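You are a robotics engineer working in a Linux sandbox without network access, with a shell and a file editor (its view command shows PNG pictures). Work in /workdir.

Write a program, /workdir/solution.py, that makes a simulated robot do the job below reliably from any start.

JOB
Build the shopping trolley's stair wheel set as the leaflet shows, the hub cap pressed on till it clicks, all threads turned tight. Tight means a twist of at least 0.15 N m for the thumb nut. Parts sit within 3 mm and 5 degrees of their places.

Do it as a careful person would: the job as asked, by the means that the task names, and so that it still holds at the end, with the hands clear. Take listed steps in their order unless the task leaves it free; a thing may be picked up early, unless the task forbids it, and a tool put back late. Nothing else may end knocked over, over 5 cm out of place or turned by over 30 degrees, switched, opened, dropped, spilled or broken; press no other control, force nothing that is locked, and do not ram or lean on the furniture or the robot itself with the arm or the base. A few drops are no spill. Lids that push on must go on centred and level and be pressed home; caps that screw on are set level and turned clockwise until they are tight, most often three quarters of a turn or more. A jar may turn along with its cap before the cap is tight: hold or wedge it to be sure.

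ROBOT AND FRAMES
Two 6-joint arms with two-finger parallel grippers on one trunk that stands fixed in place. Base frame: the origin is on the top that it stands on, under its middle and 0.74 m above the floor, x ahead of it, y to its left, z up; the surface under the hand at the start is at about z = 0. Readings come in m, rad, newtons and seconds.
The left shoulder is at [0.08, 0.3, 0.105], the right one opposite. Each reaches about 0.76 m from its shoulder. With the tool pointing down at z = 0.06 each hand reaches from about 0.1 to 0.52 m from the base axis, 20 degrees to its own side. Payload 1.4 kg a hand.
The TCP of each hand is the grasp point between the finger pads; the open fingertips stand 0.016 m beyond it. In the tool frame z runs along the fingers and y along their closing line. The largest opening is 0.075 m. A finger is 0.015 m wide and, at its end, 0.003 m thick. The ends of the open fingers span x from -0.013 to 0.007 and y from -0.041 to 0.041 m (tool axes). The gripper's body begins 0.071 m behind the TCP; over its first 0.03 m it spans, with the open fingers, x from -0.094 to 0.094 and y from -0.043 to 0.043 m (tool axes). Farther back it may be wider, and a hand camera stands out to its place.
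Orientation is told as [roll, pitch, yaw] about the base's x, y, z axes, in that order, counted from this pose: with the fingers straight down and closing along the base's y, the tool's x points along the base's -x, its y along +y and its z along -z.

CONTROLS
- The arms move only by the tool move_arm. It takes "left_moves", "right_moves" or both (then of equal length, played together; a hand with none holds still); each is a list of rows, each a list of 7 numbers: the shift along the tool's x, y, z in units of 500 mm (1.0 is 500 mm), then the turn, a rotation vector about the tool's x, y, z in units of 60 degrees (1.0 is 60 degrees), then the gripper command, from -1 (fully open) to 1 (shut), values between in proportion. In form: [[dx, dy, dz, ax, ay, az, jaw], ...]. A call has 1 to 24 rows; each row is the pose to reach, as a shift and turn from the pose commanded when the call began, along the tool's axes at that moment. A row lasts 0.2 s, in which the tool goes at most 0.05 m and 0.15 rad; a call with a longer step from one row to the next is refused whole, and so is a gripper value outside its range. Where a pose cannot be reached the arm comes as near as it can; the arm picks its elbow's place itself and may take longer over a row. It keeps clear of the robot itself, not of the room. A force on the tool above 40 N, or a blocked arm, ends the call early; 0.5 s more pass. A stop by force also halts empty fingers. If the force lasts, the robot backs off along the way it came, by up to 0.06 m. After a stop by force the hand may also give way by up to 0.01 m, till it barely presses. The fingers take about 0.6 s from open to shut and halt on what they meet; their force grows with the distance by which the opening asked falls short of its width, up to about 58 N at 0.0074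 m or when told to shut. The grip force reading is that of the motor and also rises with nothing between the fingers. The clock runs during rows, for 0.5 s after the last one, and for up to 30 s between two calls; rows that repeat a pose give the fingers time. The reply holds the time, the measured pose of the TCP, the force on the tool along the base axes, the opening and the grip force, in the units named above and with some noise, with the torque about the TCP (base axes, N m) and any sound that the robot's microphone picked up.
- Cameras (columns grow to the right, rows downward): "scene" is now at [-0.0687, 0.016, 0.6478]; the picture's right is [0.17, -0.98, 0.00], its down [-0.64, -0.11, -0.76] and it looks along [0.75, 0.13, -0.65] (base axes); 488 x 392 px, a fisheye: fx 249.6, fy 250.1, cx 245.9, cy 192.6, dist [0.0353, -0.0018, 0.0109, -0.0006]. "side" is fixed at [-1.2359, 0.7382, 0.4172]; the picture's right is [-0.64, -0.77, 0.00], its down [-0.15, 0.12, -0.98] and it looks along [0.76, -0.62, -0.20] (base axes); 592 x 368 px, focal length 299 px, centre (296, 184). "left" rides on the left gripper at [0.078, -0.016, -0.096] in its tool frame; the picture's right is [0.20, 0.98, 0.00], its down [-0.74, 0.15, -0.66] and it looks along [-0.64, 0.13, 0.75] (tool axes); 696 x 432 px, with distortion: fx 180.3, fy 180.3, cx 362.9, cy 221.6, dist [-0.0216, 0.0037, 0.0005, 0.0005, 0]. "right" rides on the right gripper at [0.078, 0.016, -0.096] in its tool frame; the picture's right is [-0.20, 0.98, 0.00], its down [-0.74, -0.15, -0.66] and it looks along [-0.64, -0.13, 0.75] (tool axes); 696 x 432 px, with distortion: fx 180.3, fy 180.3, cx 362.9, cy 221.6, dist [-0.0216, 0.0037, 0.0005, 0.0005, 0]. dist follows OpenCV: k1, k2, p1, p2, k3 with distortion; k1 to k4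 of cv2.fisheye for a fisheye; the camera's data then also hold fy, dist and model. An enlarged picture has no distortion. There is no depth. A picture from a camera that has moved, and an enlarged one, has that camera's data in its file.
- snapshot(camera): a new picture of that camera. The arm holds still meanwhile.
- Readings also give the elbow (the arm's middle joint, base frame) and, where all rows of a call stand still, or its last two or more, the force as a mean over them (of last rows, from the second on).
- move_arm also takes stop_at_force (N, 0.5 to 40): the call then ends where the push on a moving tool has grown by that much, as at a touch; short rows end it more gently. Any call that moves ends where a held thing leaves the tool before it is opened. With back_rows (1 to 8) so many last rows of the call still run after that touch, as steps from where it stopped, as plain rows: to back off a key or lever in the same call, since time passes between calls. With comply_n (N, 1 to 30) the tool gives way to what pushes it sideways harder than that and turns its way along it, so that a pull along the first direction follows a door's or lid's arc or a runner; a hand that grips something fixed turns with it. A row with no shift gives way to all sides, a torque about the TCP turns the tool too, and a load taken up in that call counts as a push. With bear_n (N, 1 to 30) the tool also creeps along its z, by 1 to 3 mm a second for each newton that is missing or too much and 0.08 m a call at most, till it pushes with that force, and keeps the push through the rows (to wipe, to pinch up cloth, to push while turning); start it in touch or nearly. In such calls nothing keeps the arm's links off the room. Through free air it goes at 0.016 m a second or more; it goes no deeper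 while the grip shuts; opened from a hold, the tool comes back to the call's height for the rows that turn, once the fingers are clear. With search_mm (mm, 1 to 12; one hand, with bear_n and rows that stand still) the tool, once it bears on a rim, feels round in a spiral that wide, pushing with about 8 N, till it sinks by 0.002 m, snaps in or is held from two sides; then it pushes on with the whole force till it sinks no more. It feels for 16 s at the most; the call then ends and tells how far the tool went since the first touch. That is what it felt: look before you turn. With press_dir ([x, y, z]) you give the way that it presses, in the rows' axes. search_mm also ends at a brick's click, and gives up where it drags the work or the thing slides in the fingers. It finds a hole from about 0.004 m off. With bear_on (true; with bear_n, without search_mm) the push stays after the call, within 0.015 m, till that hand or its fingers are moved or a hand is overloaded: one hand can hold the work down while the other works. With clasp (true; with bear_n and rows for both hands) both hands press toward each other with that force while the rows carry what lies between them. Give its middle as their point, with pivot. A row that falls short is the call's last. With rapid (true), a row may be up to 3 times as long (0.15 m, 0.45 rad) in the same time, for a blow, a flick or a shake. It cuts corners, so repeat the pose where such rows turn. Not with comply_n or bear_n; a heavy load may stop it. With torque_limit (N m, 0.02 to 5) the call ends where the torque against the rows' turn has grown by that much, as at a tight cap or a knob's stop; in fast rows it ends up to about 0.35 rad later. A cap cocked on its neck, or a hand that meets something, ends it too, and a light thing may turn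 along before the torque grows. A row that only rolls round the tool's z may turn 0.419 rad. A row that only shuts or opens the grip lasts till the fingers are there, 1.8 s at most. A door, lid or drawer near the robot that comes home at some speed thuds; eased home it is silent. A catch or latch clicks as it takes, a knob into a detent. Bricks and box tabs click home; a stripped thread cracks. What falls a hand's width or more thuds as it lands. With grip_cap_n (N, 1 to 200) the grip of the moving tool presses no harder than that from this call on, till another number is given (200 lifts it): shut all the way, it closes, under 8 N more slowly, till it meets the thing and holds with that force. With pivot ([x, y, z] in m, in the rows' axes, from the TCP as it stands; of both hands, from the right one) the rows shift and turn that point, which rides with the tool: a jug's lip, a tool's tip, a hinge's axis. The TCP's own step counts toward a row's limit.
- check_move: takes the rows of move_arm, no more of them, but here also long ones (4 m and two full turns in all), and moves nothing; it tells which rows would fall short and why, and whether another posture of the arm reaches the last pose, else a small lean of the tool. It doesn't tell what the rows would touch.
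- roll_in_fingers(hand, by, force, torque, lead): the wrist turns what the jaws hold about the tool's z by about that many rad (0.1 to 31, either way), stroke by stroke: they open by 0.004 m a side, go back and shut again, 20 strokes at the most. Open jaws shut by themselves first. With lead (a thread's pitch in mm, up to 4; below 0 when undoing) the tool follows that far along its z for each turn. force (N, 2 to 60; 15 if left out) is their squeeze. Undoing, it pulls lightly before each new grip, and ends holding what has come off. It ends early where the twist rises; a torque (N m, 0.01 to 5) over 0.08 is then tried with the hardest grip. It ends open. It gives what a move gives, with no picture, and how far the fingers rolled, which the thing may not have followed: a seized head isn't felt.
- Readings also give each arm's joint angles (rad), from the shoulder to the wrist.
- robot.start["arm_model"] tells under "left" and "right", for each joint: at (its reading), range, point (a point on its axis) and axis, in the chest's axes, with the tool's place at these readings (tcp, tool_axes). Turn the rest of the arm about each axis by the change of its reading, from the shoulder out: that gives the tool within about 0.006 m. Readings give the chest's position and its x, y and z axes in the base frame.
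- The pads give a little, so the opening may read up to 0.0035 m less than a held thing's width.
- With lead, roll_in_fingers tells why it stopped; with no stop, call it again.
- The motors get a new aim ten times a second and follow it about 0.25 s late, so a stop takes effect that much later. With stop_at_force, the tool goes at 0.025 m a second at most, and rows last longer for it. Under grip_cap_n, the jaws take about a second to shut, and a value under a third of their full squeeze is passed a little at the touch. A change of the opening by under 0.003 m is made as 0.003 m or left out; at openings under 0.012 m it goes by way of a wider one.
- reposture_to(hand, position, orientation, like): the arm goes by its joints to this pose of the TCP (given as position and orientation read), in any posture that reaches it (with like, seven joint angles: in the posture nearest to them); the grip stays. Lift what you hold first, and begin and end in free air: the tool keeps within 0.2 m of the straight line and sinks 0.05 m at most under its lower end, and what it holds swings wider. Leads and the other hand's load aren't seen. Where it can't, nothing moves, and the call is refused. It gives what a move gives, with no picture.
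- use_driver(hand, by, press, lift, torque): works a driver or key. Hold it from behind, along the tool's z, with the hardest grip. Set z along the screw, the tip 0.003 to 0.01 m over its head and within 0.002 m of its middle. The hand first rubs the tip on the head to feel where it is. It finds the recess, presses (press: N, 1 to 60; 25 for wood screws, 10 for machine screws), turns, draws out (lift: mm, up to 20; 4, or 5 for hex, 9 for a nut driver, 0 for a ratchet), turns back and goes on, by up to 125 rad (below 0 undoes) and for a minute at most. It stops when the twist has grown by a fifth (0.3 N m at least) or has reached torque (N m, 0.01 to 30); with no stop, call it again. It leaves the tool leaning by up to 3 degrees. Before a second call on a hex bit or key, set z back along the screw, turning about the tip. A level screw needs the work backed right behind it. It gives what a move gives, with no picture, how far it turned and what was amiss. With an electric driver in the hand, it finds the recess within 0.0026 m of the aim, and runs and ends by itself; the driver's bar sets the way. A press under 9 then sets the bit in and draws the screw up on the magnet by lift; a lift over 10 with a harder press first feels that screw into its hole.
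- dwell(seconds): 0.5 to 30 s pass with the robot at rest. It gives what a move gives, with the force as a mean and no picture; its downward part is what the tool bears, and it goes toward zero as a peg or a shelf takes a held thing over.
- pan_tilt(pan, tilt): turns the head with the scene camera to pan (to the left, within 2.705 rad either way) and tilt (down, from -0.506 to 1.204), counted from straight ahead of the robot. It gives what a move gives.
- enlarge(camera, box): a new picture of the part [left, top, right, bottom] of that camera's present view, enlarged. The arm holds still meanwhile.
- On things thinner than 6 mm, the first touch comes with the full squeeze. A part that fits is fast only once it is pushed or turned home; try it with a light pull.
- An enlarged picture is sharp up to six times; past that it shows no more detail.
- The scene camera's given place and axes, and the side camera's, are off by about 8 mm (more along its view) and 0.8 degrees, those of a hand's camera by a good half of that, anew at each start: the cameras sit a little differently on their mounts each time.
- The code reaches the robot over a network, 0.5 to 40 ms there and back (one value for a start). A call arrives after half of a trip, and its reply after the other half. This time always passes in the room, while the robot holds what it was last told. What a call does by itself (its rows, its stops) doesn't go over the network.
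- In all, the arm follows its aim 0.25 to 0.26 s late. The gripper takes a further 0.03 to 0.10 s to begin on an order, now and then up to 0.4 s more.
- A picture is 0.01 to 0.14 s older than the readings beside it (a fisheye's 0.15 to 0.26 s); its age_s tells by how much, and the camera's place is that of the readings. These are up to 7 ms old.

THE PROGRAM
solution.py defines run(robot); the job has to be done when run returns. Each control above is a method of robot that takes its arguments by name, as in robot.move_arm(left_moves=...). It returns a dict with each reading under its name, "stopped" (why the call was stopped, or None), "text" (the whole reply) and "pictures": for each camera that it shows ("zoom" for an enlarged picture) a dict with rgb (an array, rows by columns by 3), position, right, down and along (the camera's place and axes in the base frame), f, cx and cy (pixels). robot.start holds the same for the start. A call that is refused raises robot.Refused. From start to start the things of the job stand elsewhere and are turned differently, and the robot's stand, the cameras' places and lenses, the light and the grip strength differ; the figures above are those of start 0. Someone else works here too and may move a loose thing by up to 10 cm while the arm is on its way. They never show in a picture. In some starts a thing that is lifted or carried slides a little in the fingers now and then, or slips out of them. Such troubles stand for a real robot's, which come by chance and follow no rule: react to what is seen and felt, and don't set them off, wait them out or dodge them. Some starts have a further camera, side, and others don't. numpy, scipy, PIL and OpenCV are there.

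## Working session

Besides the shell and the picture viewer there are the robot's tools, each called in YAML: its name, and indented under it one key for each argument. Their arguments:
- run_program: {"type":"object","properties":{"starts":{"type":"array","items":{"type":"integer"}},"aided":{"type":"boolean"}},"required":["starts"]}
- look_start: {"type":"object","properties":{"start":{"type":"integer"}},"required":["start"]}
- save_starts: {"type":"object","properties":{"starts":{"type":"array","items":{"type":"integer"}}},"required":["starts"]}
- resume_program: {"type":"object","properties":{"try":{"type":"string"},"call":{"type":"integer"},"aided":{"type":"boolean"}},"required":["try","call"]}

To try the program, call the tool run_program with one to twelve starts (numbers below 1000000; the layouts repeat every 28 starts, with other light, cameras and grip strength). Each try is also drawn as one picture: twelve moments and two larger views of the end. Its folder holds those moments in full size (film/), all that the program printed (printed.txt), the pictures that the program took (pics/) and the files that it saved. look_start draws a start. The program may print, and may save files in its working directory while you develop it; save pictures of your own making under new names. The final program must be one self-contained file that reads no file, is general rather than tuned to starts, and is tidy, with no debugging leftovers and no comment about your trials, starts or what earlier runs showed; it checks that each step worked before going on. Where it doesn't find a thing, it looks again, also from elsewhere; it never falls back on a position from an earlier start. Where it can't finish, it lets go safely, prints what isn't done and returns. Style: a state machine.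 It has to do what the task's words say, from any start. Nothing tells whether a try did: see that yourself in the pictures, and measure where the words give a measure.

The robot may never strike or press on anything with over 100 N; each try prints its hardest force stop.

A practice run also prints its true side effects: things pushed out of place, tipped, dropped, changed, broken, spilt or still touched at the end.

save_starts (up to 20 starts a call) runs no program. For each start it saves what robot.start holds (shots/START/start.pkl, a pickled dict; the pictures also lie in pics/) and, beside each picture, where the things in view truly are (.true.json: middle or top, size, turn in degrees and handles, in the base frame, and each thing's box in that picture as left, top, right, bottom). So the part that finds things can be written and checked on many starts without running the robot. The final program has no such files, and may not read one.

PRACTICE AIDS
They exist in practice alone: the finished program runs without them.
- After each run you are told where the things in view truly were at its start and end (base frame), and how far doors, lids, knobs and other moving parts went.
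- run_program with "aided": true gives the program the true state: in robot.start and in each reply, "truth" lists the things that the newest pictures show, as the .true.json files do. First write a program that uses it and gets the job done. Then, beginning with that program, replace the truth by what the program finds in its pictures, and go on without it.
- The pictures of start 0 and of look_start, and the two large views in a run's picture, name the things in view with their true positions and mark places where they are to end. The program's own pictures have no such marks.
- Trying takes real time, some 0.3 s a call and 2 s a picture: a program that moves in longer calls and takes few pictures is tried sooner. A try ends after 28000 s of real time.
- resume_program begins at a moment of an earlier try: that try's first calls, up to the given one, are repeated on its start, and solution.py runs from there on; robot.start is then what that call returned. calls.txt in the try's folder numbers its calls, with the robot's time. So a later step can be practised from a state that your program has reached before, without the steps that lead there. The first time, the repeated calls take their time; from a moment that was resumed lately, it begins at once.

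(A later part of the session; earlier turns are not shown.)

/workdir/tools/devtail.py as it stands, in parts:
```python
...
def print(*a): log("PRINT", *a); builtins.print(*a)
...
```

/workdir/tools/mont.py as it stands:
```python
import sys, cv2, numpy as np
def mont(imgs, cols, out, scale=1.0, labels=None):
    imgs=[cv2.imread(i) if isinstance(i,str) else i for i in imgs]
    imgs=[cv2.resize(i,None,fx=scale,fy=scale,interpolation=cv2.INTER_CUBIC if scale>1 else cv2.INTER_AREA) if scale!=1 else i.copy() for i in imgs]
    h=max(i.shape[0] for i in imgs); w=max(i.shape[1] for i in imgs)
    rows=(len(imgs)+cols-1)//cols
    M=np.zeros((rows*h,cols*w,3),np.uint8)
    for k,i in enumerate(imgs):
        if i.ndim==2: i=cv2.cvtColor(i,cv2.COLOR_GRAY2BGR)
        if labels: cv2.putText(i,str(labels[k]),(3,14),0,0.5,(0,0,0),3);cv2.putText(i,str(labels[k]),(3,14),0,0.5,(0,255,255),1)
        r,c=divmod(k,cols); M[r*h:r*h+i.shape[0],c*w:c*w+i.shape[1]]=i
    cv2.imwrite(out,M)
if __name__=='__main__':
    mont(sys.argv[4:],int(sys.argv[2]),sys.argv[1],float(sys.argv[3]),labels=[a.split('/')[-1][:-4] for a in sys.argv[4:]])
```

run_program:
  starts: [1000,1001,1002,1003,1004,1005,1006,1007,1008,1009,1010,1011]
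  aided: false

```text
start 1000: the program ran to its end; ended at 1267 s after 1152 calls; force stops 0; side effects: none; picture: runs/031_start1000/film.png
truly, at the start (base frame, m): axle plate middle [0.296, 0.284, 0.032], turned -96.0 degrees; spacer tube middle [0.183, 0.079, 0.033], turned -161.0 degrees; brass bush middle [0.133, 0.221, 0.033], turned -161.0 degrees; trolley wheel middle [0.19, 0.422, 0.02], turned 160.0 degrees; brass bush middle [0.149, 0.176, 0.033], turned -161.0 degrees; trolley wheel middle [0.254, 0.627, 0.02], turned 152.0 degrees; brass bush middle [0.165, 0.13, 0.033], turned -161.0 degrees; trolley wheel middle [0.48, 0.528, 0.02], turned 166.0 degrees; outer plate middle [0.304, 0.115, 0.01], turned -73.0 degrees; thumb nut middle [0.316, 0.394, 0.009], turned -147.0 degrees; thumb nut middle [0.3, 0.449, 0.009], turned 165.0 degrees; thumb nut middle [0.397, 0.498, 0.009], turned -174.0 degrees; hub cap middle [0.31, -0.03, 0.008], turned 178.0 degrees; centre post middle [0.42, -0.305, 0.04], turned 180.0 degrees; flan mould middle [0.35, -0.26, 0.025], turned 180.0 degrees; carrying knob middle [0.43, -0.22, 0.011], turned -180.0 degrees
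truly, at the end (base frame, m): axle plate middle [0.286, 0.264, 0.032], turned 150.0 degrees; spacer tube middle [0.294, 0.278, 0.028], turned 146.0 degrees; brass bush middle [0.264, 0.226, 0.028], turned 101.0 degrees; trolley wheel middle [0.264, 0.226, 0.027], turned -7.0 degrees; brass bush middle [0.354, 0.277, 0.028], turned 138.0 degrees; trolley wheel middle [0.354, 0.278, 0.028], turned -12.0 degrees; brass bush middle [0.264, 0.33, 0.028], turned 126.0 degrees; trolley wheel middle [0.263, 0.33, 0.027], turned -11.0 degrees; outer plate middle [0.31, 0.278, 0.058], turned -90.0 degrees; thumb nut middle [0.264, 0.226, 0.064], turned 174.0 degrees; thumb nut middle [0.354, 0.278, 0.064], turned 130.0 degrees; thumb nut middle [0.264, 0.33, 0.064], turned 118.0 degrees; hub cap middle [0.294, 0.278, 0.065], turned -149.0 degrees; leaflet middle [0.594, 0.197, 0.133], turned -92.0 degrees; centre post middle [0.42, -0.305, 0.04], turned 180.0 degrees; flan mould middle [0.35, -0.26, 0.025], turned 180.0 degrees
In 'bring': stopped in row 7 (left hand): the held thing left the tool; the commanded pose is now the measured one.
In 'approach': the wheel is no longer where it was.
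In 'tighten': the axle plate is not to be seen.

start 1001: the program ran to its end; ended at 1206 s after 1052 calls; force stops 0; side effects: none; picture: runs/031_start1001/film.png
truly, at the start (base frame, m): axle plate middle [0.23, 0.189, 0.032], turned -69.0 degrees; spacer tube middle [0.11, -0.098, 0.033], turned 146.0 degrees; brass bush middle [0.193, 0.027, 0.033], turned 146.0 degrees; trolley wheel middle [0.242, 0.374, 0.02], turned -163.0 degrees; brass bush middle [0.167, -0.013, 0.033], turned 146.0 degrees; trolley wheel middle [0.242, 0.507, 0.02], turned 170.0 degrees; brass bush middle [0.14, -0.053, 0.033], turned 146.0 degrees; trolley wheel middle [0.357, 0.497, 0.02], turned 166.0 degrees; outer plate middle [0.403, 0.016, 0.01], turned -81.0 degrees; thumb nut middle [0.444, 0.258, 0.009], turned 163.0 degrees; thumb nut middle [0.321, 0.359, 0.009], turned 176.0 degrees; thumb nut middle [0.395, 0.275, 0.009], turned -165.0 degrees; hub cap middle [0.433, -0.119, 0.008], turned 145.0 degrees; flan mould middle [0.35, -0.27, 0.025], turned 180.0 degrees; carrying knob middle [0.43, -0.32, 0.011], turned -180.0 degrees; flan mould middle [0.35, -0.36, 0.025], turned 180.0 degrees
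truly, at the end (base frame, m): axle plate middle [0.241, 0.163, 0.032], turned 150.0 degrees; trolley wheel middle [0.218, 0.124, 0.027], turned 51.0 degrees; trolley wheel middle [0.309, 0.176, 0.027], turned 28.0 degrees; trolley wheel middle [0.219, 0.229, 0.027], turned -13.0 degrees; outer plate middle [0.241, 0.163, 0.058], turned 150.0 degrees; thumb nut middle [0.219, 0.229, 0.064], turned 123.0 degrees; thumb nut middle [0.218, 0.125, 0.064], turned 140.0 degrees; thumb nut middle [0.308, 0.176, 0.064], turned -179.0 degrees; hub cap middle [0.249, 0.176, 0.065], turned 160.0 degrees; leaflet middle [0.613, 0.302, 0.133], turned -86.0 degrees; flan mould middle [0.35, -0.27, 0.025], turned 180.0 degrees; flan mould middle [0.35, -0.36, 0.025], turned 180.0 degrees; flan mould middle [0.26, -0.27, 0.025], turned 180.0 degrees; flan mould middle [0.26, -0.36, 0.025], turned 180.0 degrees; centre post middle [0.42, -0.405, 0.04], turned 180.0 degrees; carrying knob middle [0.43, -0.32, 0.011], turned -180.0 degrees
In 'push_home': the place is out of the left arm's reach.

start 1002: the program ran to its end; ended at 1288 s after 1125 calls; force stops 0; side effects: none; picture: runs/031_start1002/film.png
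truly, at the start (base frame, m): axle plate middle [0.335, 0.302, 0.032], turned -83.0 degrees; spacer tube middle [0.139, 0.037, 0.033], turned 179.0 degrees; brass bush middle [0.143, 0.187, 0.033], turned 179.0 degrees; trolley wheel middle [0.217, 0.48, 0.02], turned -158.0 degrees; brass bush middle [0.142, 0.139, 0.033], turned 179.0 degrees; trolley wheel middle [0.168, 0.612, 0.02], turned 146.0 degrees; brass bush middle [0.141, 0.091, 0.033], turned 179.0 degrees; trolley wheel middle [0.345, 0.552, 0.02], turned 148.0 degrees; outer plate middle [0.29, 0.111, 0.01], turned -108.0 degrees; thumb nut middle [0.372, 0.455, 0.009], turned -165.0 degrees; thumb nut middle [0.369, 0.406, 0.009], turned -171.0 degrees; thumb nut middle [0.425, 0.409, 0.009], turned 178.0 degrees; hub cap middle [0.435, 0.013, 0.008], turned -172.0 degrees; centre post middle [0.42, -0.305, 0.04], turned 180.0 degrees; flan mould middle [0.35, -0.26, 0.025], turned 180.0 degrees; carrying knob middle [0.43, -0.22, 0.011], turned -180.0 degrees
truly, at the end (base frame, m): axle plate middle [0.323, 0.278, 0.032], turned 154.0 degrees; spacer tube middle [0.33, 0.293, 0.028], turned 130.0 degrees; trolley wheel middle [0.305, 0.239, 0.028], turned 34.0 degrees; trolley wheel middle [0.391, 0.297, 0.028], turned -35.0 degrees; trolley wheel middle [0.296, 0.343, 0.027], turned -29.0 degrees; outer plate middle [0.324, 0.279, 0.058], turned 154.0 degrees; thumb nut middle [0.39, 0.297, 0.064], turned 160.0 degrees; thumb nut middle [0.304, 0.238, 0.064], turned 149.0 degrees; thumb nut middle [0.297, 0.342, 0.064], turned 130.0 degrees; hub cap middle [0.33, 0.293, 0.065], turned 137.0 degrees; leaflet middle [0.587, 0.27, 0.133], turned -88.0 degrees; flan mould middle [0.35, -0.26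, 0.025], turned 180.0 degrees; centre post middle [0.42, -0.305, 0.04], turned 180.0 degrees; flan mould middle [0.26, -0.26, 0.025], turned 180.0 degrees; flan mould middle [0.35, -0.17, 0.025], turned 180.0 degrees; carrying knob middle [0.43, -0.22, 0.011], turned -180.0 degrees

start 1003: the program ran to its end; ended at 1192 s after 1066 calls; force stops 0; side effects: none; picture: runs/031_start1003/film.png
truly, at the start (base frame, m): axle plate middle [0.222, 0.309, 0.032], turned -105.0 degrees; spacer tube middle [0.21, 0.021, 0.033], turned -152.0 degrees; brass bush middle [0.14, 0.154, 0.033], turned -152.0 degrees; trolley wheel middle [0.245, 0.456, 0.02], turned 176.0 degrees; brass bush middle [0.163, 0.111, 0.033], turned -152.0 degrees; trolley wheel middle [0.255, 0.631, 0.02], turned 155.0 degrees; brass bush middle [0.185, 0.069, 0.033], turned -152.0 degrees; trolley wheel middle [0.424, 0.555, 0.02], turned -176.0 degrees; outer plate middle [0.384, 0.118, 0.01], turned -70.0 degrees; thumb nut middle [0.412, 0.366, 0.009], turned 178.0 degrees; thumb nut middle [0.353, 0.374, 0.009], turned 154.0 degrees; thumb nut middle [0.477, 0.37, 0.009], turned -151.0 degrees; hub cap middle [0.33, -0.056, 0.008], turned 172.0 degrees; centre post middle [0.42, -0.305, 0.04], turned 180.0 degrees; flan mould middle [0.35, -0.26, 0.025], turned 180.0 degrees; carrying knob middle [0.43, -0.22, 0.011], turned -180.0 degrees
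truly, at the end (base frame, m): axle plate middle [0.26, 0.286, 0.032], turned 161.0 degrees; spacer tube middle [0.265, 0.301, 0.028], turned 161.0 degrees; trolley wheel middle [0.323, 0.313, 0.027], turned 60.0 degrees; trolley wheel middle [0.225, 0.347, 0.027], turned -16.0 degrees; trolley wheel middle [0.245, 0.245, 0.027], turned -47.0 degrees; outer plate middle [0.26, 0.286, 0.058], turned 161.0 degrees; thumb nut middle [0.225, 0.346, 0.064], turned 138.0 degrees; thumb nut middle [0.323, 0.312, 0.064], turned 144.0 degrees; thumb nut middle [0.245, 0.244, 0.064], turned -171.0 degrees; hub cap middle [0.265, 0.3, 0.065], turned -170.0 degrees; leaflet middle [0.63, 0.236, 0.133], turned -93.0 degrees; flan mould middle [0.35, -0.26, 0.025], turned 180.0 degrees; centre post middle [0.42, -0.305, 0.04], turned 180.0 degrees; flan mould middle [0.26, -0.26, 0.025], turned 180.0 degrees; flan mould middle [0.35, -0.17, 0.025], turned 180.0 degrees; carrying knob middle [0.43, -0.22, 0.011], turned -180.0 degrees

start 1004: the program ran to its end; ended at 1219 s after 1067 calls; force stops 0; side effects: none; picture: runs/031_start1004/film.png
truly, at the start (base frame, m): axle plate middle [0.282, 0.286, 0.032], turned -106.0 degrees; spacer tube middle [0.165, 0.045, 0.033], turned 179.0 degrees; brass bush middle [0.167, 0.195, 0.033], turned 179.0 degrees; trolley wheel middle [0.179, 0.434, 0.02], turned -170.0 degrees; brass bush middle [0.166, 0.147, 0.033], turned 179.0 degrees; trolley wheel middle [0.238, 0.578, 0.02], turned -166.0 degrees; brass bush middle [0.166, 0.099, 0.033], turned 179.0 degrees; trolley wheel middle [0.356, 0.606, 0.02], turned -160.0 degrees; outer plate middle [0.347, 0.116, 0.01], turned -82.0 degrees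; thumb nut middle [0.333, 0.488, 0.009], turned 171.0 degrees; thumb nut middle [0.362, 0.438, 0.009], turned 157.0 degrees; thumb nut middle [0.399, 0.357, 0.009], turned 175.0 degrees; hub cap middle [0.397, -0.031, 0.008], turned -164.0 degrees; centre post middle [0.42, -0.305, 0.04], turned 180.0 degrees; flan mould middle [0.35, -0.26, 0.025], turned 180.0 degrees; carrying knob middle [0.43, -0.22, 0.011], turned -180.0 degrees
truly, at the end (base frame, m): axle plate middle [0.273, 0.269, 0.032], turned 152.0 degrees; trolley wheel middle [0.341, 0.285, 0.029], turned 49.0 degrees; trolley wheel middle [0.249, 0.334, 0.027], turned 11.0 degrees; trolley wheel middle [0.252, 0.229, 0.027], turned 46.0 degrees; outer plate middle [0.273, 0.269, 0.058], turned 152.0 degrees; thumb nut middle [0.249, 0.333, 0.064], turned 114.0 degrees; thumb nut middle [0.34, 0.284, 0.065], turned 162.0 degrees; thumb nut middle [0.252, 0.229, 0.064], turned 161.0 degrees; hub cap middle [0.28, 0.283, 0.065], turned 168.0 degrees; leaflet middle [0.556, 0.298, 0.133], turned -93.0 degrees; centre post middle [0.42, -0.305, 0.04], turned 180.0 degrees; flan mould middle [0.35, -0.26, 0.025], turned 180.0 degrees; flan mould middle [0.26, -0.26, 0.025], turned 180.0 degrees; leaflet middle [0.604, -0.44, 0.133], turned -90.0 degrees; flan mould middle [0.35, -0.17, 0.025], turned 180.0 degrees; carrying knob middle [0.43, -0.22, 0.011], turned -180.0 degrees

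start 1005: the program ran to its end; ended at 1218 s after 1097 calls; force stops 0; side effects: none; picture: runs/031_start1005/film.png
truly, at the start (base frame, m): axle plate middle [0.305, 0.171, 0.032], turned -88.0 degrees; spacer tube middle [0.186, 0.029, 0.033], turned -146.0 degrees; brass bush middle [0.102, 0.153, 0.033], turned -146.0 degrees; trolley wheel middle [0.253, 0.375, 0.02], turned 153.0 degrees; brass bush middle [0.129, 0.113, 0.033], turned -146.0 degrees; trolley wheel middle [0.225, 0.488, 0.02], turned 165.0 degrees; brass bush middle [0.156, 0.074, 0.033], turned -146.0 degrees; trolley wheel middle [0.446, 0.479, 0.02], turned -172.0 degrees; outer plate middle [0.306, 0.016, 0.01], turned -96.0 degrees; thumb nut middle [0.365, 0.35, 0.009], turned 160.0 degrees; thumb nut middle [0.421, 0.21, 0.009], turned 162.0 degrees; thumb nut middle [0.452, 0.304, 0.009], turned 145.0 degrees; hub cap middle [0.432, -0.064, 0.008], turned 157.0 degrees; flan mould middle [0.35, -0.27, 0.025], turned 180.0 degrees; carrying knob middle [0.43, -0.32, 0.011], turned -180.0 degrees; flan mould middle [0.35, -0.36, 0.025], turned 180.0 degrees
truly, at the end (base frame, m): axle plate middle [0.287, 0.158, 0.032], turned 149.0 degrees; spacer tube middle [0.294, 0.171, 0.028], turned 144.0 degrees; brass bush middle [0.264, 0.12, 0.028], turned 138.0 degrees; trolley wheel middle [0.265, 0.12, 0.029], turned -1.0 degrees; trolley wheel middle [0.355, 0.171, 0.027], turned -10.0 degrees; trolley wheel middle [0.266, 0.224, 0.027], turned -38.0 degrees; outer plate middle [0.287, 0.158, 0.058], turned 149.0 degrees; thumb nut middle [0.264, 0.12, 0.065], turned 135.0 degrees; thumb nut middle [0.355, 0.17, 0.064], turned 153.0 degrees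; thumb nut middle [0.266, 0.224, 0.064], turned 84.0 degrees; hub cap middle [0.295, 0.171, 0.065], turned 173.0 degrees; leaflet middle [0.611, 0.244, 0.133], turned -88.0 degrees; flan mould middle [0.35, -0.27, 0.025], turned 180.0 degrees; flan mould middle [0.35, -0.36, 0.025], turned 180.0 degrees; flan mould middle [0.26, -0.27, 0.025], turned 180.0 degrees; carrying knob middle [0.43, -0.32, 0.011], turned -180.0 degrees
In 'approach': the thumb nut is no longer where it was.

start 1006: the program ran to its end; ended at 1312 s after 1164 calls; force stops 0; side effects: none; picture: runs/031_start1006/film.png
truly, at the start (base frame, m): axle plate middle [0.25, 0.299, 0.032], turned -78.0 degrees; spacer tube middle [0.21, 0.012, 0.033], turned -143.0 degrees; brass bush middle [0.12, 0.132, 0.033], turned -143.0 degrees; trolley wheel middle [0.195, 0.454, 0.02], turned -173.0 degrees; brass bush middle [0.149, 0.094, 0.033], turned -143.0 degrees; trolley wheel middle [0.139, 0.569, 0.02], turned -159.0 degrees; brass bush middle [0.178, 0.056, 0.033], turned -143.0 degrees; trolley wheel middle [0.351, 0.606, 0.02], turned -155.0 degrees; outer plate middle [0.335, 0.123, 0.01], turned -88.0 degrees; thumb nut middle [0.286, 0.418, 0.009], turned -151.0 degrees; thumb nut middle [0.401, 0.37, 0.009], turned 178.0 degrees; thumb nut middle [0.352, 0.345, 0.009], turned -171.0 degrees; hub cap middle [0.293, -0.05, 0.008], turned 148.0 degrees; centre post middle [0.42, -0.305, 0.04], turned 180.0 degrees; flan mould middle [0.35, -0.26, 0.025], turned 180.0 degrees; carrying knob middle [0.43, -0.22, 0.011], turned -180.0 degrees
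truly, at the end (base frame, m): axle plate middle [0.269, 0.277, 0.032], turned 150.0 degrees; spacer tube middle [0.277, 0.29, 0.028], turned 159.0 degrees; trolley wheel middle [0.246, 0.238, 0.027], turned 77.0 degrees; trolley wheel middle [0.337, 0.29, 0.027], turned 22.0 degrees; trolley wheel middle [0.247, 0.342, 0.027], turned 21.0 degrees; outer plate middle [0.269, 0.277, 0.058], turned 150.0 degrees; thumb nut middle [0.247, 0.238, 0.064], turned 162.0 degrees; thumb nut middle [0.247, 0.342, 0.064], turned 128.0 degrees; thumb nut middle [0.337, 0.29, 0.064], turned 22.0 degrees; hub cap middle [0.277, 0.29, 0.065], turned -158.0 degrees; leaflet middle [0.589, 0.188, 0.133], turned -80.0 degrees; centre post middle [0.42, -0.305, 0.04], turned 180.0 degrees; flan mould middle [0.35, -0.26, 0.025], turned 180.0 degrees; flan mould middle [0.26, -0.26, 0.025], turned 180.0 degrees; flan mould middle [0.35, -0.17, 0.025], turned 180.0 degrees; carrying knob middle [0.43, -0.22, 0.011], turned -180.0 degrees
In 'approach': the wheel is no longer where it was.

start 1007: the program ran to its end; ended at 1276 s after 1101 calls; force stops 0; side effects: none; picture: runs/031_start1007/film.png
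truly, at the start (base frame, m): axle plate middle [0.24, 0.31, 0.032], turned -68.0 degrees; spacer tube middle [0.18, 0.006, 0.033], turned 173.0 degrees; brass bush middle [0.198, 0.155, 0.033], turned 173.0 degrees; trolley wheel middle [0.199, 0.473, 0.02], turned -160.0 degrees; brass bush middle [0.192, 0.107, 0.033], turned 173.0 degrees; trolley wheel middle [0.241, 0.615, 0.02], turned 155.0 degrees; brass bush middle [0.186, 0.06, 0.033], turned 173.0 degrees; trolley wheel middle [0.381, 0.594, 0.02], turned -150.0 degrees; outer plate middle [0.331, 0.127, 0.01], turned -67.0 degrees; thumb nut middle [0.303, 0.5, 0.009], turned -152.0 degrees; thumb nut middle [0.412, 0.383, 0.009], turned -164.0 degrees; thumb nut middle [0.44, 0.318, 0.009], turned -176.0 degrees; hub cap middle [0.294, -0.008, 0.008], turned -155.0 degrees; centre post middle [0.42, -0.305, 0.04], turned 180.0 degrees; flan mould middle [0.35, -0.26, 0.025], turned 180.0 degrees; carrying knob middle [0.43, -0.22, 0.011], turned -180.0 degrees
truly, at the end (base frame, m): axle plate middle [0.26, 0.299, 0.032], turned 152.0 degrees; spacer tube middle [0.267, 0.312, 0.028], turned 132.0 degrees; trolley wheel middle [0.24, 0.26, 0.027], turned 25.0 degrees; trolley wheel middle [0.327, 0.315, 0.027], turned -14.0 degrees; trolley wheel middle [0.236, 0.364, 0.028], turned -26.0 degrees; outer plate middle [0.261, 0.299, 0.058], turned 152.0 degrees; thumb nut middle [0.24, 0.259, 0.064], turned 148.0 degrees; thumb nut middle [0.328, 0.315, 0.064], turned 180.0 degrees; thumb nut middle [0.236, 0.363, 0.064], turned 141.0 degrees; hub cap middle [0.268, 0.312, 0.065], turned -98.0 degrees; leaflet middle [0.594, 0.272, 0.133], turned -87.0 degrees; centre post middle [0.42, -0.305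, 0.04], turned 180.0 degrees; flan mould middle [0.35, -0.26, 0.025], turned 180.0 degrees; flan mould middle [0.26, -0.26, 0.025], turned 180.0 degrees; flan mould middle [0.35, -0.17, 0.025], turned 180.0 degrees; carrying knob middle [0.43, -0.22, 0.011], turned -180.0 degrees
In 'grasp': stopped in row 9 (left hand): the held thing left the tool; the commanded pose is now the measured one.

start 1008: the program ran to its end; ended at 1262 s after 1101 calls; force stops 0; side effects: none; picture: runs/031_start1008/film.png
truly, at the start (base frame, m): axle plate middle [0.265, 0.342, 0.032], turned -99.0 degrees; spacer tube middle [0.121, 0.052, 0.033], turned 166.0 degrees; brass bush middle [0.157, 0.197, 0.033], turned 166.0 degrees; trolley wheel middle [0.134, 0.43, 0.02], turned 164.0 degrees; brass bush middle [0.145, 0.151, 0.033], turned 166.0 degrees; trolley wheel middle [0.229, 0.543, 0.02], turned 179.0 degrees; brass bush middle [0.134, 0.104, 0.033], turned 166.0 degrees; trolley wheel middle [0.454, 0.572, 0.02], turned -164.0 degrees; outer plate middle [0.349, 0.152, 0.01], turned -88.0 degrees; thumb nut middle [0.409, 0.379, 0.009], turned -166.0 degrees; thumb nut middle [0.368, 0.426, 0.009], turned -178.0 degrees; thumb nut middle [0.328, 0.475, 0.009], turned 157.0 degrees; hub cap middle [0.335, 0.037, 0.008], turned -156.0 degrees; centre post middle [0.42, -0.305, 0.04], turned 180.0 degrees; flan mould middle [0.35, -0.26, 0.025], turned 180.0 degrees; carrying knob middle [0.43, -0.22, 0.011], turned -180.0 degrees
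truly, at the end (base frame, m): axle plate middle [0.249, 0.325, 0.032], turned 156.0 degrees; spacer tube middle [0.255, 0.339, 0.028], turned 132.0 degrees; trolley wheel middle [0.315, 0.345, 0.028], turned -4.0 degrees; trolley wheel middle [0.22, 0.388, 0.027], turned 17.0 degrees; trolley wheel middle [0.231, 0.284, 0.028], turned 53.0 degrees; outer plate middle [0.249, 0.325, 0.058], turned 155.0 degrees; thumb nut middle [0.231, 0.284, 0.064], turned 177.0 degrees; thumb nut middle [0.22, 0.387, 0.064], turned 139.0 degrees; thumb nut middle [0.315, 0.345, 0.064], turned 136.0 degrees; hub cap middle [0.256, 0.339, 0.065], turned -103.0 degrees; leaflet middle [0.59, 0.189, 0.133], turned -83.0 degrees; flan mould middle [0.35, -0.26, 0.025], turned 180.0 degrees; centre post middle [0.42, -0.305, 0.04], turned 180.0 degrees; flan mould middle [0.35, -0.17, 0.025], turned 180.0 degrees; flan mould middle [0.26, -0.26, 0.025], turned 180.0 degrees; carrying knob middle [0.43, -0.22, 0.011], turned -180.0 degrees

start 1009: the program ran to its end; ended at 1198 s after 1060 calls; force stops 0; side effects: none; picture: runs/031_start1009/film.png
truly, at the start (base frame, m): axle plate middle [0.242, 0.314, 0.032], turned -98.0 degrees; spacer tube middle [0.13, -0.002, 0.033], turned 162.0 degrees; brass bush middle [0.175, 0.141, 0.033], turned 162.0 degrees; trolley wheel middle [0.164, 0.472, 0.02], turned 146.0 degrees; brass bush middle [0.161, 0.095, 0.033], turned 162.0 degrees; trolley wheel middle [0.277, 0.491, 0.02], turned -177.0 degrees; brass bush middle [0.146, 0.049, 0.033], turned 162.0 degrees; trolley wheel middle [0.291, 0.599, 0.02], turned 167.0 degrees; outer plate middle [0.316, 0.123, 0.01], turned -82.0 degrees; thumb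 nut middle [0.359, 0.464, 0.009], turned 173.0 degrees; thumb nut middle [0.351, 0.328, 0.009], turned -150.0 degrees; thumb nut middle [0.332, 0.419, 0.009], turned -167.0 degrees; hub cap middle [0.475, 0.034, 0.008], turned -172.0 degrees; centre post middle [0.42, -0.305, 0.04], turned 180.0 degrees; flan mould middle [0.35, -0.26, 0.025], turned 180.0 degrees; carrying knob middle [0.43, -0.22, 0.011], turned -180.0 degrees
truly, at the end (base frame, m): axle plate middle [0.254, 0.275, 0.032], turned 154.0 degrees; spacer tube middle [0.26, 0.289, 0.028], turned 120.0 degrees; trolley wheel middle [0.321, 0.293, 0.027], turned -7.0 degrees; trolley wheel middle [0.227, 0.34, 0.027], turned 30.0 degrees; trolley wheel middle [0.234, 0.235, 0.027], turned 4.0 degrees; outer plate middle [0.254, 0.275, 0.058], turned 154.0 degrees; thumb nut middle [0.235, 0.235, 0.064], turned 135.0 degrees; thumb nut middle [0.321, 0.294, 0.064], turned -152.0 degrees; thumb nut middle [0.227, 0.339, 0.064], turned 140.0 degrees; hub cap middle [0.261, 0.289, 0.065], turned -143.0 degrees; leaflet middle [0.578, 0.299, 0.133], turned -97.0 degrees; flan mould middle [0.35, -0.26, 0.025], turned 180.0 degrees; centre post middle [0.42, -0.305, 0.04], turned 180.0 degrees; flan mould middle [0.26, -0.26, 0.025], turned 180.0 degrees; flan mould middle [0.35, -0.17, 0.025], turned 180.0 degrees; carrying knob middle [0.43, -0.22, 0.011], turned -180.0 degrees

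start 1010: the program ran to its end; ended at 1301 s after 1179 calls; force stops 0; side effects: none; picture: runs/031_start1010/film.png
truly, at the start (base frame, m): axle plate middle [0.308, 0.09, 0.032], turned -76.0 degrees; spacer tube middle [0.258, -0.225, 0.033], turned -148.0 degrees; brass bush middle [0.177, -0.098, 0.033], turned -148.0 degrees; trolley wheel middle [0.174, 0.236, 0.02], turned -155.0 degrees; brass bush middle [0.203, -0.139, 0.033], turned -148.0 degrees; trolley wheel middle [0.183, 0.403, 0.02], turned -159.0 degrees; brass bush middle [0.229, -0.179, 0.033], turned -148.0 degrees; trolley wheel middle [0.312, 0.375, 0.02], turned 165.0 degrees; outer plate middle [0.371, -0.086, 0.01], turned -87.0 degrees; thumb nut middle [0.319, 0.269, 0.009], turned 148.0 degrees; thumb nut middle [0.304, 0.219, 0.009], turned 165.0 degrees; thumb nut middle [0.376, 0.27, 0.009], turned 176.0 degrees; hub cap middle [0.346, -0.218, 0.008], turned -168.0 degrees; flan mould middle [0.35, -0.37, 0.025], turned 180.0 degrees; carrying knob middle [0.43, -0.42, 0.011], turned -180.0 degrees; flan mould middle [0.26, -0.37, 0.025], turned 180.0 degrees
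truly, at the end (base frame, m): axle plate middle [0.298, 0.059, 0.032], turned 140.0 degrees; spacer tube middle [0.308, 0.071, 0.028], turned 95.0 degrees; trolley wheel middle [0.27, 0.025, 0.027], turned 37.0 degrees; trolley wheel middle [0.367, 0.061, 0.027], turned -40.0 degrees; trolley wheel middle [0.287, 0.127, 0.027], turned -47.0 degrees; outer plate middle [0.298, 0.059, 0.058], turned 139.0 degrees; thumb nut middle [0.367, 0.06, 0.064], turned -94.0 degrees; thumb nut middle [0.269, 0.025, 0.064], turned 107.0 degrees; thumb nut middle [0.287, 0.127, 0.064], turned 88.0 degrees; hub cap middle [0.308, 0.071, 0.065], turned -147.0 degrees; leaflet middle [0.592, 0.076, 0.133], turned -79.0 degrees; flan mould middle [0.35, -0.37, 0.025], turned 180.0 degrees; flan mould middle [0.26, -0.37, 0.025], turned 180.0 degrees; flan mould middle [0.35, -0.46, 0.025], turned 180.0 degrees; carrying knob middle [0.43, -0.42, 0.011], turned -180.0 degrees; flan mould middle [0.26, -0.46, 0.025], turned 180.0 degrees

start 1011: the program ran to its end; ended at 1238 s after 1100 calls; force stops 0; side effects: none; picture: runs/031_start1011/film.png
truly, at the start (base frame, m): axle plate middle [0.329, 0.292, 0.032], turned -99.0 degrees; spacer tube middle [0.094, 0.023, 0.033], turned 145.0 degrees; brass bush middle [0.18, 0.146, 0.033], turned 145.0 degrees; trolley wheel middle [0.155, 0.465, 0.02], turned 158.0 degrees; brass bush middle [0.153, 0.107, 0.033], turned 145.0 degrees; trolley wheel middle [0.181, 0.614, 0.02], turned -175.0 degrees; brass bush middle [0.125, 0.068, 0.033], turned 145.0 degrees; trolley wheel middle [0.281, 0.448, 0.02], turned -175.0 degrees; outer plate middle [0.321, 0.112, 0.01], turned -112.0 degrees; thumb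 nut middle [0.366, 0.484, 0.009], turned 171.0 degrees; thumb nut middle [0.364, 0.398, 0.009], turned -175.0 degrees; thumb nut middle [0.421, 0.401, 0.009], turned -151.0 degrees; hub cap middle [0.446, 0.087, 0.008], turned -150.0 degrees; centre post middle [0.42, -0.305, 0.04], turned 180.0 degrees; flan mould middle [0.35, -0.26, 0.025], turned 180.0 degrees; carrying knob middle [0.43, -0.22, 0.011], turned -180.0 degrees
truly, at the end (base frame, m): axle plate middle [0.305, 0.28, 0.032], turned 165.0 degrees; spacer tube middle [0.308, 0.295, 0.028], turned 81.0 degrees; trolley wheel middle [0.367, 0.311, 0.027], turned 12.0 degrees; trolley wheel middle [0.293, 0.237, 0.028], turned 16.0 degrees; trolley wheel middle [0.267, 0.337, 0.027], turned 40.0 degrees; outer plate middle [0.304, 0.28, 0.058], turned 165.0 degrees; thumb nut middle [0.266, 0.337, 0.064], turned 124.0 degrees; thumb nut middle [0.367, 0.311, 0.064], turned -177.0 degrees; thumb nut middle [0.293, 0.237, 0.064], turned -158.0 degrees; hub cap middle [0.308, 0.295, 0.065], turned -122.0 degrees; leaflet middle [0.589, 0.362, 0.133], turned -99.0 degrees; centre post middle [0.42, -0.305, 0.04], turned 180.0 degrees; flan mould middle [0.35, -0.26, 0.025], turned 180.0 degrees; flan mould middle [0.35, -0.17, 0.025], turned 180.0 degrees; flan mould middle [0.26, -0.26, 0.025], turned 180.0 degrees; carrying knob middle [0.43, -0.22, 0.011], turned -180.0 degrees
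```

```bash
cd /workdir && cp solution.py /tmp/solution_031.py && ls runs/031_start1000 runs/031_start1000/film | head -40 && ls runs/031_start1000/pics | wc -l && head -c 1500 runs/031_start1000/calls.txt && echo ... && tail -n 12 runs/031_start1000/calls.txt | cut -c1-400; for s in $(seq 1000 1011); do echo "== $s"; cat runs/031_start$s/printed.txt; done
```

```text
runs/031_start1000:
calls.txt
film
film.png
pics
printed.txt
solution.py

runs/031_start1000/film:
00_0s.png
01_60s.png
02_101s.png
03_162s.png
04_225s.png
05_312s.png
06_430s.png
07_589s.png
08_782s.png
09_964s.png
10_1127s.png
11_1267s.png
564
1 5.0 s move_arm
2 8.5 s move_arm
3 9.9 s pan_tilt
4 9.9 s enlarge
5 11.3 s pan_tilt
6 11.3 s enlarge
7 12.8 s pan_tilt
8 12.8 s enlarge
9 14.2 s pan_tilt
10 14.2 s enlarge
11 15.7 s pan_tilt
12 15.7 s enlarge
13 17.0 s pan_tilt
14 17.0 s enlarge
15 18.6 s pan_tilt
16 18.6 s enlarge
17 20.2 s pan_tilt
18 20.2 s enlarge
19 47.1 s move_arm
20 47.1 s check_move
21 50.6 s move_arm
22 50.6 s enlarge
23 50.9 s enlarge
24 51.7 s check_move
25 54.3 s move_arm
26 54.3 s enlarge
27 55.0 s check_move
28 59.5 s move_arm
29 59.5 s enlarge
30 60.3 s check_move
31 63.2 s move_arm
32 63.2 s enlarge
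33 63.9 s check_move
34 66.5 s move_arm
35 66.5 s enlarge
36 67.2 s check_move
37 70.1 s move_arm
38 70.1 s enlarge
39 71.4 s check_move
40 74.5 s move_arm
41 74.5 s enlarge
42 75.3 s check_move
43 80.7 s move_arm
44 81.6 s move_arm
45 81.6 s enlarge
46 82.4 s check_move
47 86.0 s move_arm
48 86.0 s enlarge
49 86.7 s check_move
50 89.9 s move_arm
51 89.9 s enlarge
52 90.0 s enlarge
53 90.2 s check_move
54 92.3 s move_arm
55 92.3 s enlarge
56 92.5 s enlarge
57 92.6 s check_move
58 95.1 s move_arm
59 95.1 s enlarge
60 95.3 s enlarge
61 95.4 s check_move
62 100.8 s move_arm
63 102.5 s move_arm
64 102.5 s enlarge
65 102.6 s enlarge
66 102.7 s check_move
67 107.5 s move_arm
68 107.5 s enlarge
69 107.6 s enlarge
70 107.7 s check_move
71 109.2 s move_arm
72 109.2 s enlarge
73 109.3 s enlarge
74 109.4 s check_move
75 111.1 s move_arm
76 111.1 s enlarge
77 111.2 s enlarge
78 111.3 s check_move
79 115.7 s m...
1141 1253.6 s move_arm
1142 1254.6 s move_arm
1143 1255.7 s move_arm
1144 1256.8 s move_arm
1145 1257.9 s move_arm
1146 1259.2 s move_arm
1147 1260.1 s move_arm
1148 1261.0 s move_arm
1149 1262.5 s move_arm
1150 1262.5 s enlarge
1151 1263.7 s move_arm
1152 1267.3 s move_arm
== 1000
In 'bring': stopped in row 7 (left hand): the held thing left the tool; the commanded pose is now the measured one.
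In 'approach': the wheel is no longer where it was.
In 'tighten': the axle plate is not to be seen.
== 1001
In 'push_home': the place is out of the left arm's reach.
== 1002
== 1003
== 1004
== 1005
In 'approach': the thumb nut is no longer where it was.
== 1006
In 'approach': the wheel is no longer where it was.
== 1007
In 'grasp': stopped in row 9 (left hand): the held thing left the tool; the commanded pose is now the measured one.
== 1008
== 1009
== 1010
== 1011
```

View /workdir/runs/031_start1000/film.png

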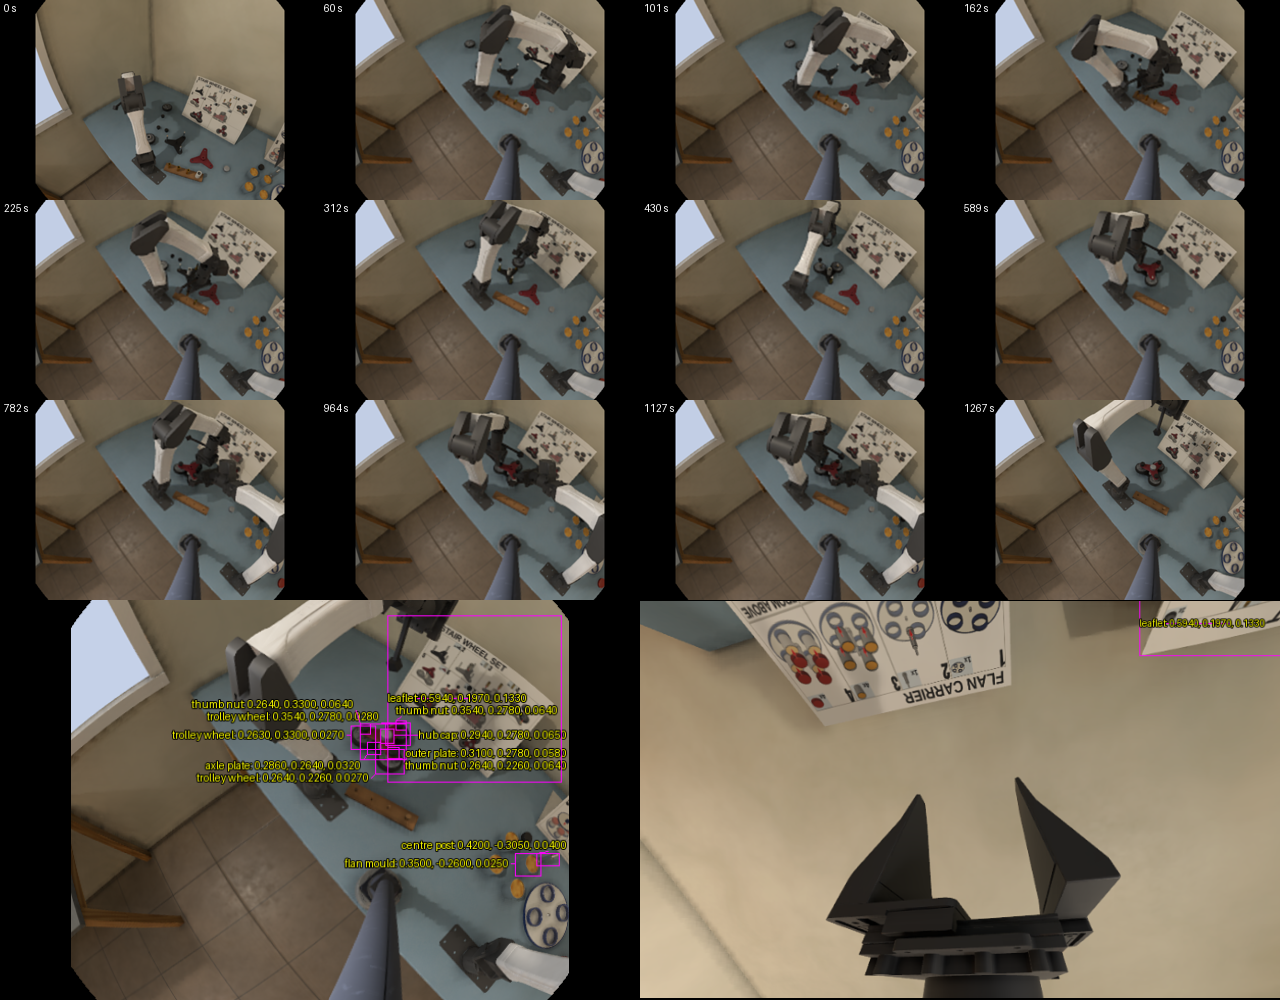

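```bash
cd /workdir && ls runs/031_start1000/pics | tail -4; f=""; for s in $(seq 1000 1011); do f="$f runs/031_start$s/pics/$(ls runs/031_start$s/pics | grep -v json | sort -V | tail -1)"; done; echo $f | tr ' ' '\n' | head -3; python3 tools/mont.py view/end031.png 3 0.62 $f
cat > /tmp/chk.py <<'EOF'
import numpy as np
# cap xy, axle yaw, outer yaw, nuts xy, wheels xy (mm) from the reply of run 031
R={1000:((294,278),150,-90,[(264,226),(354,278),(264,330)],[(264,226),(354,278),(263,330)]),
1001:((249,176),150,150,[(219,229),(218,125),(308,176)],[(218,124),(309,176),(219,229)]),
1002:((330,293),154,154,[(390,297),(304,238),(297,342)],[(305,239),(391,297),(296,343)]),
1003:((265,300),161,161,[(225,346),(323,312),(245,244)],[(323,313),(225,347),(245,245)]),
1004:((280,283),152,152,[(249,333),(340,284),(252,229)],[(341,285),(249,334),(252,229)]),
1005:((295,171),149,149,[(264,120),(355,170),(266,224)],[(265,120),(355,171),(266,224)]),
1006:((277,290),150,150,[(247,238),(247,342),(337,290)],[(246,238),(337,290),(247,342)]),
1007:((268,312),152,152,[(240,259),(328,315),(236,363)],[(240,260),(327,315),(236,364)]),
1008:((256,339),156,155,[(231,284),(220,387),(315,345)],[(315,345),(220,388),(231,284)]),
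1009:((261,289),154,154,[(235,235),(321,294),(227,339)],[(321,293),(227,340),(234,235)]),
1010:((308,71),140,139,[(367,60),(269,25),(287,127)],[(270,25),(367,61),(287,127)]),
1011:((308,295),165,165,[(266,337),(367,311),(293,237)],[(367,311),(293,237),(267,337)])}
for s,(c,a,o,n,w) in R.items():
    hub=np.mean(n,0); pins=hub+60*np.array([(np.cos(t),np.sin(t)) for t in np.radians(a+90+120*np.arange(3))])
    d=lambda P:max(np.linalg.norm(pins-p,axis=1).min() for p in P)
    print(s,'cap %.1f nuts %.1f wheels %.1f mm, plate %d deg'%(np.linalg.norm(hub-c),d(n),d(w),(o-a+60)%120-60))
EOF
python3 /tmp/chk.py
```

```text
983_zoom.json
983_zoom.png
992_zoom.json
992_zoom.png
runs/031_start1000/pics/1208_zoom.png
runs/031_start1001/pics/1106_zoom.png
runs/031_start1002/pics/1181_zoom.png
1000 cap 0.0 nuts 0.0 wheels 1.0 mm, plate 0 deg
1001 cap 0.9 nuts 0.8 wheels 0.9 mm, plate 0 deg
1002 cap 0.7 nuts 0.5 wheels 1.2 mm, plate 0 deg
1003 cap 0.9 nuts 0.3 wheels 1.1 mm, plate 0 deg
1004 cap 1.1 nuts 0.5 wheels 1.2 mm, plate 0 deg
1005 cap 0.3 nuts 0.3 wheels 0.9 mm, plate 0 deg
1006 cap 0.0 nuts 0.0 wheels 1.0 mm, plate 0 deg
1007 cap 0.3 nuts 0.6 wheels 1.1 mm, plate 0 deg
1008 cap 0.7 nuts 0.2 wheels 0.8 mm, plate -1 deg
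1009 cap 0.3 nuts 0.5 wheels 1.0 mm, plate 0 deg
1010 cap 0.5 nuts 0.3 wheels 0.9 mm, plate -1 deg
1011 cap 0.7 nuts 0.6 wheels 0.9 mm, plate 0 deg
```

View /workdir/view/end031.png

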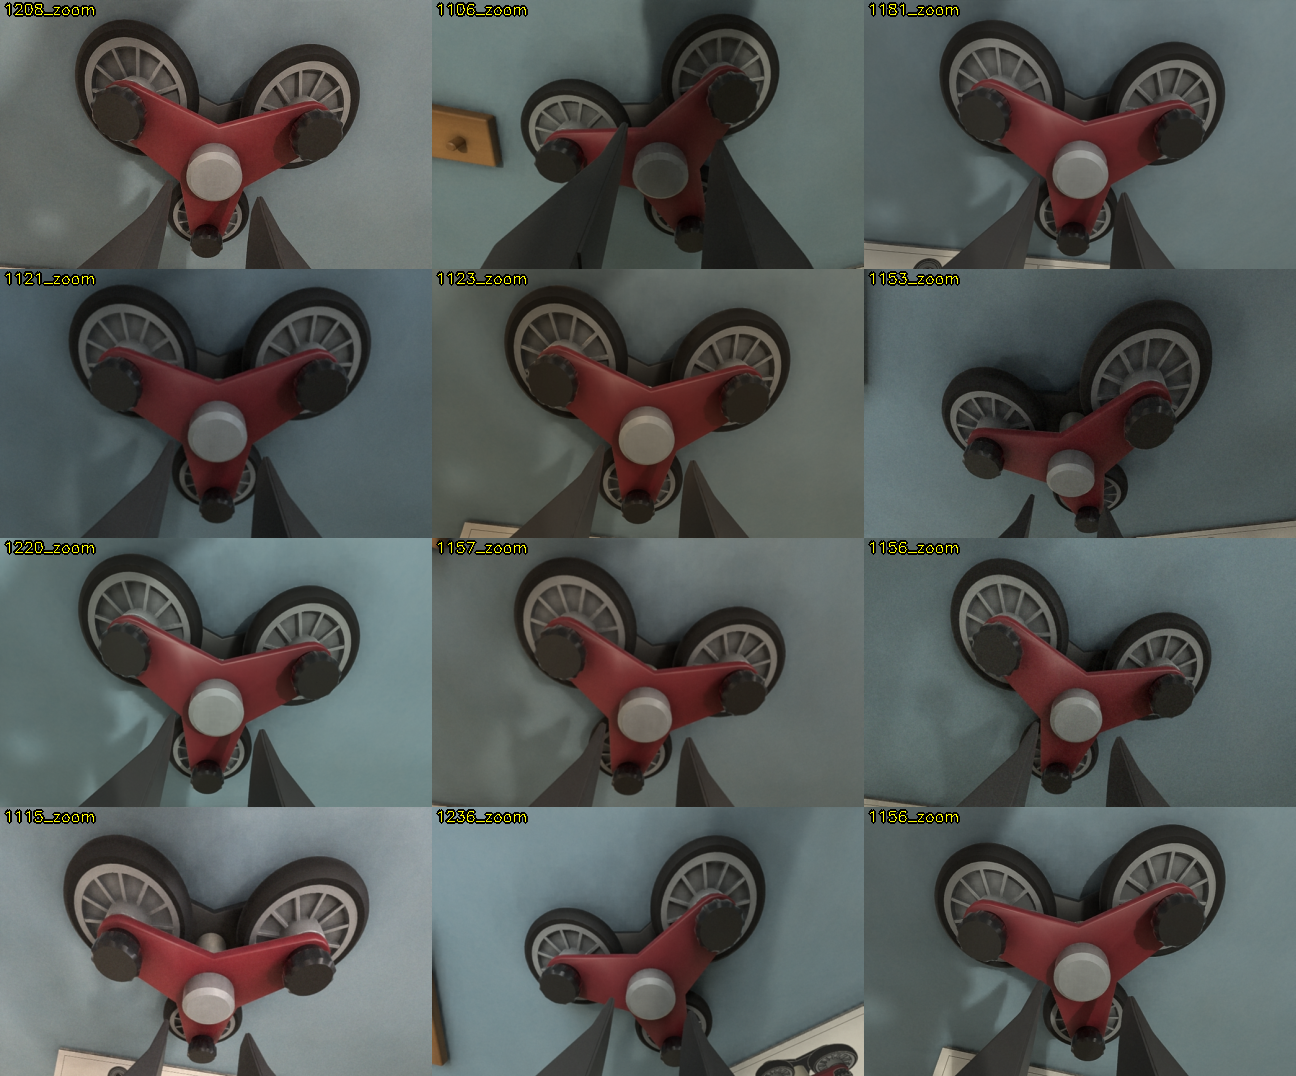

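```bash
cd /workdir && python3 - <<'EOF'
import itertools
for s in range(1000,1012):
    L=[l.split() for l in open(f'runs/031_start{s}/calls.txt')]
    out=[]
    for k,g in itertools.groupby(L,key=lambda l:l[3]):
        g=list(g)
        if k=='enlarge' and len(g)>4: out.append(('enl',g[0][0],len(g),g[0][1]))
    pt=[l[0] for l in L if l[3]=='pan_tilt']
    dw=[l[0] for l in L if l[3]=='dwell']
    print(s,out,'pan',pt[::8],'dwell',dw,[l[0] for l in L if l[3]=='reposture_to'])
EOF
grep -v "move_arm$\|enlarge$\|check_move$\|pan_tilt$\|dwell$" runs/031_start10*/calls.txt | head
```

```text
1000 [('enl', '1067', 28, '1187.7')] pan ['3'] dwell ['401', '849', '937', '1063', '1066', '1125'] []
1001 [] pan ['3'] dwell ['781', '864', '982', '985'] ['1050']
1002 [] pan ['3', '90'] dwell ['842', '929', '932', '1063', '1066'] []
1003 [] pan ['3'] dwell ['814', '899', '1021'] []
1004 [] pan ['3'] dwell ['793', '881', '1007', '1009', '1011', '1014'] []
1005 [] pan ['3'] dwell ['622', '833', '836', '922', '925', '1049', '1052'] []
1006 [] pan ['3', '90'] dwell ['319', '892', '983', '989', '1107', '1110'] []
1007 [] pan ['3'] dwell ['850', '933', '1051', '1054'] []
1008 [] pan ['3'] dwell ['784', '786', '791', '920', '1044'] []
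1009 [] pan ['3'] dwell ['819', '897', '1017'] []
1010 [] pan ['3'] dwell ['868', '871', '976', '1101', '1104'] []
1011 [] pan ['3', '91'] dwell ['847', '929', '1053'] []
runs/031_start1001/calls.txt:1050 1204.3 s reposture_to
```

```bash
cd /workdir && sed -n 1048,1070p runs/031_start1000/calls.txt | tr '\n' ';'; echo; sed -n 1094,1130p runs/031_start1000/calls.txt | tr '\n' ';'; echo; python3 - <<'EOF'
import glob,re,json
P=sorted(glob.glob('runs/031_start1000/pics/*_zoom.png'),key=lambda p:int(re.findall(r'(\d+)_zoom',p)[0]))
L=[l.split() for l in open('runs/031_start1000/calls.txt')]
E=[int(l[0]) for l in L if l[3]=='enlarge']
print(len(P),len(E))
m=dict(zip(E,P))
sel=[c for c in E if 1035<=c<=1068]+[c for c in E if 1095<=c<=1130]
print(sel)
sel=[c for c in E if c<1065][-2:]+[1065,1067]+[c for c in E if c>=1095][:5]
open('/tmp/sel','w').write(' '.join(m[c] for c in sel if c in m)); print(sel)
EOF
python3 tools/mont.py view/ev1000.png 3 0.62 $(cat /tmp/sel)
```

```text
1048 1165.2 s move_arm;1049 1166.7 s move_arm;1050 1168.2 s move_arm;1051 1169.8 s move_arm;1052 1171.3 s move_arm;1053 1172.2 s move_arm;1054 1172.2 s enlarge;1055 1175.8 s move_arm;1056 1176.7 s move_arm;1057 1177.6 s move_arm;1058 1179.2 s move_arm;1059 1180.5 s move_arm;1060 1181.8 s move_arm;1061 1183.1 s move_arm;1062 1184.4 s move_arm;1063 1185.4 s dwell;1064 1186.3 s move_arm;1065 1186.3 s enlarge;1066 1187.7 s dwell;1067 1187.7 s enlarge;1068 1188.0 s enlarge;1069 1188.5 s enlarge;1070 1189.1 s enlarge;
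1094 1202.0 s enlarge;1095 1203.4 s move_arm;1096 1204.3 s move_arm;1097 1205.2 s move_arm;1098 1207.3 s move_arm;1099 1210.4 s move_arm;1100 1211.3 s move_arm;1101 1213.3 s move_arm;1102 1218.6 s move_arm;1103 1220.5 s move_arm;1104 1220.6 s check_move;1105 1220.7 s check_move;1106 1225.9 s move_arm;1107 1226.8 s move_arm;1108 1226.8 s enlarge;1109 1227.8 s move_arm;1110 1227.8 s enlarge;1111 1229.3 s move_arm;1112 1230.2 s move_arm;1113 1231.1 s move_arm;1114 1232.0 s move_arm;1115 1232.9 s move_arm;1116 1233.8 s move_arm;1117 1234.7 s move_arm;1118 1235.6 s move_arm;1119 1238.0 s move_arm;1120 1238.0 s enlarge;1121 1238.1 s check_move;1122 1242.7 s move_arm;1123 1242.7 s enlarge;1124 1242.8 s enlarge;1125 1244.3 s dwell;1126 1244.3 s enlarge;1127 1244.6 s enlarge;1128 1245.1 s enlarge;1129 1246.2 s move_arm;1130 1246.2 s enlarge;
278 278
[1041, 1054, 1065, 1067, 1068, 1108, 1110, 1120, 1123, 1124, 1126, 1127, 1128, 1130]
[1041, 1054, 1065, 1067, 1108, 1110, 1120, 1123, 1124]
```

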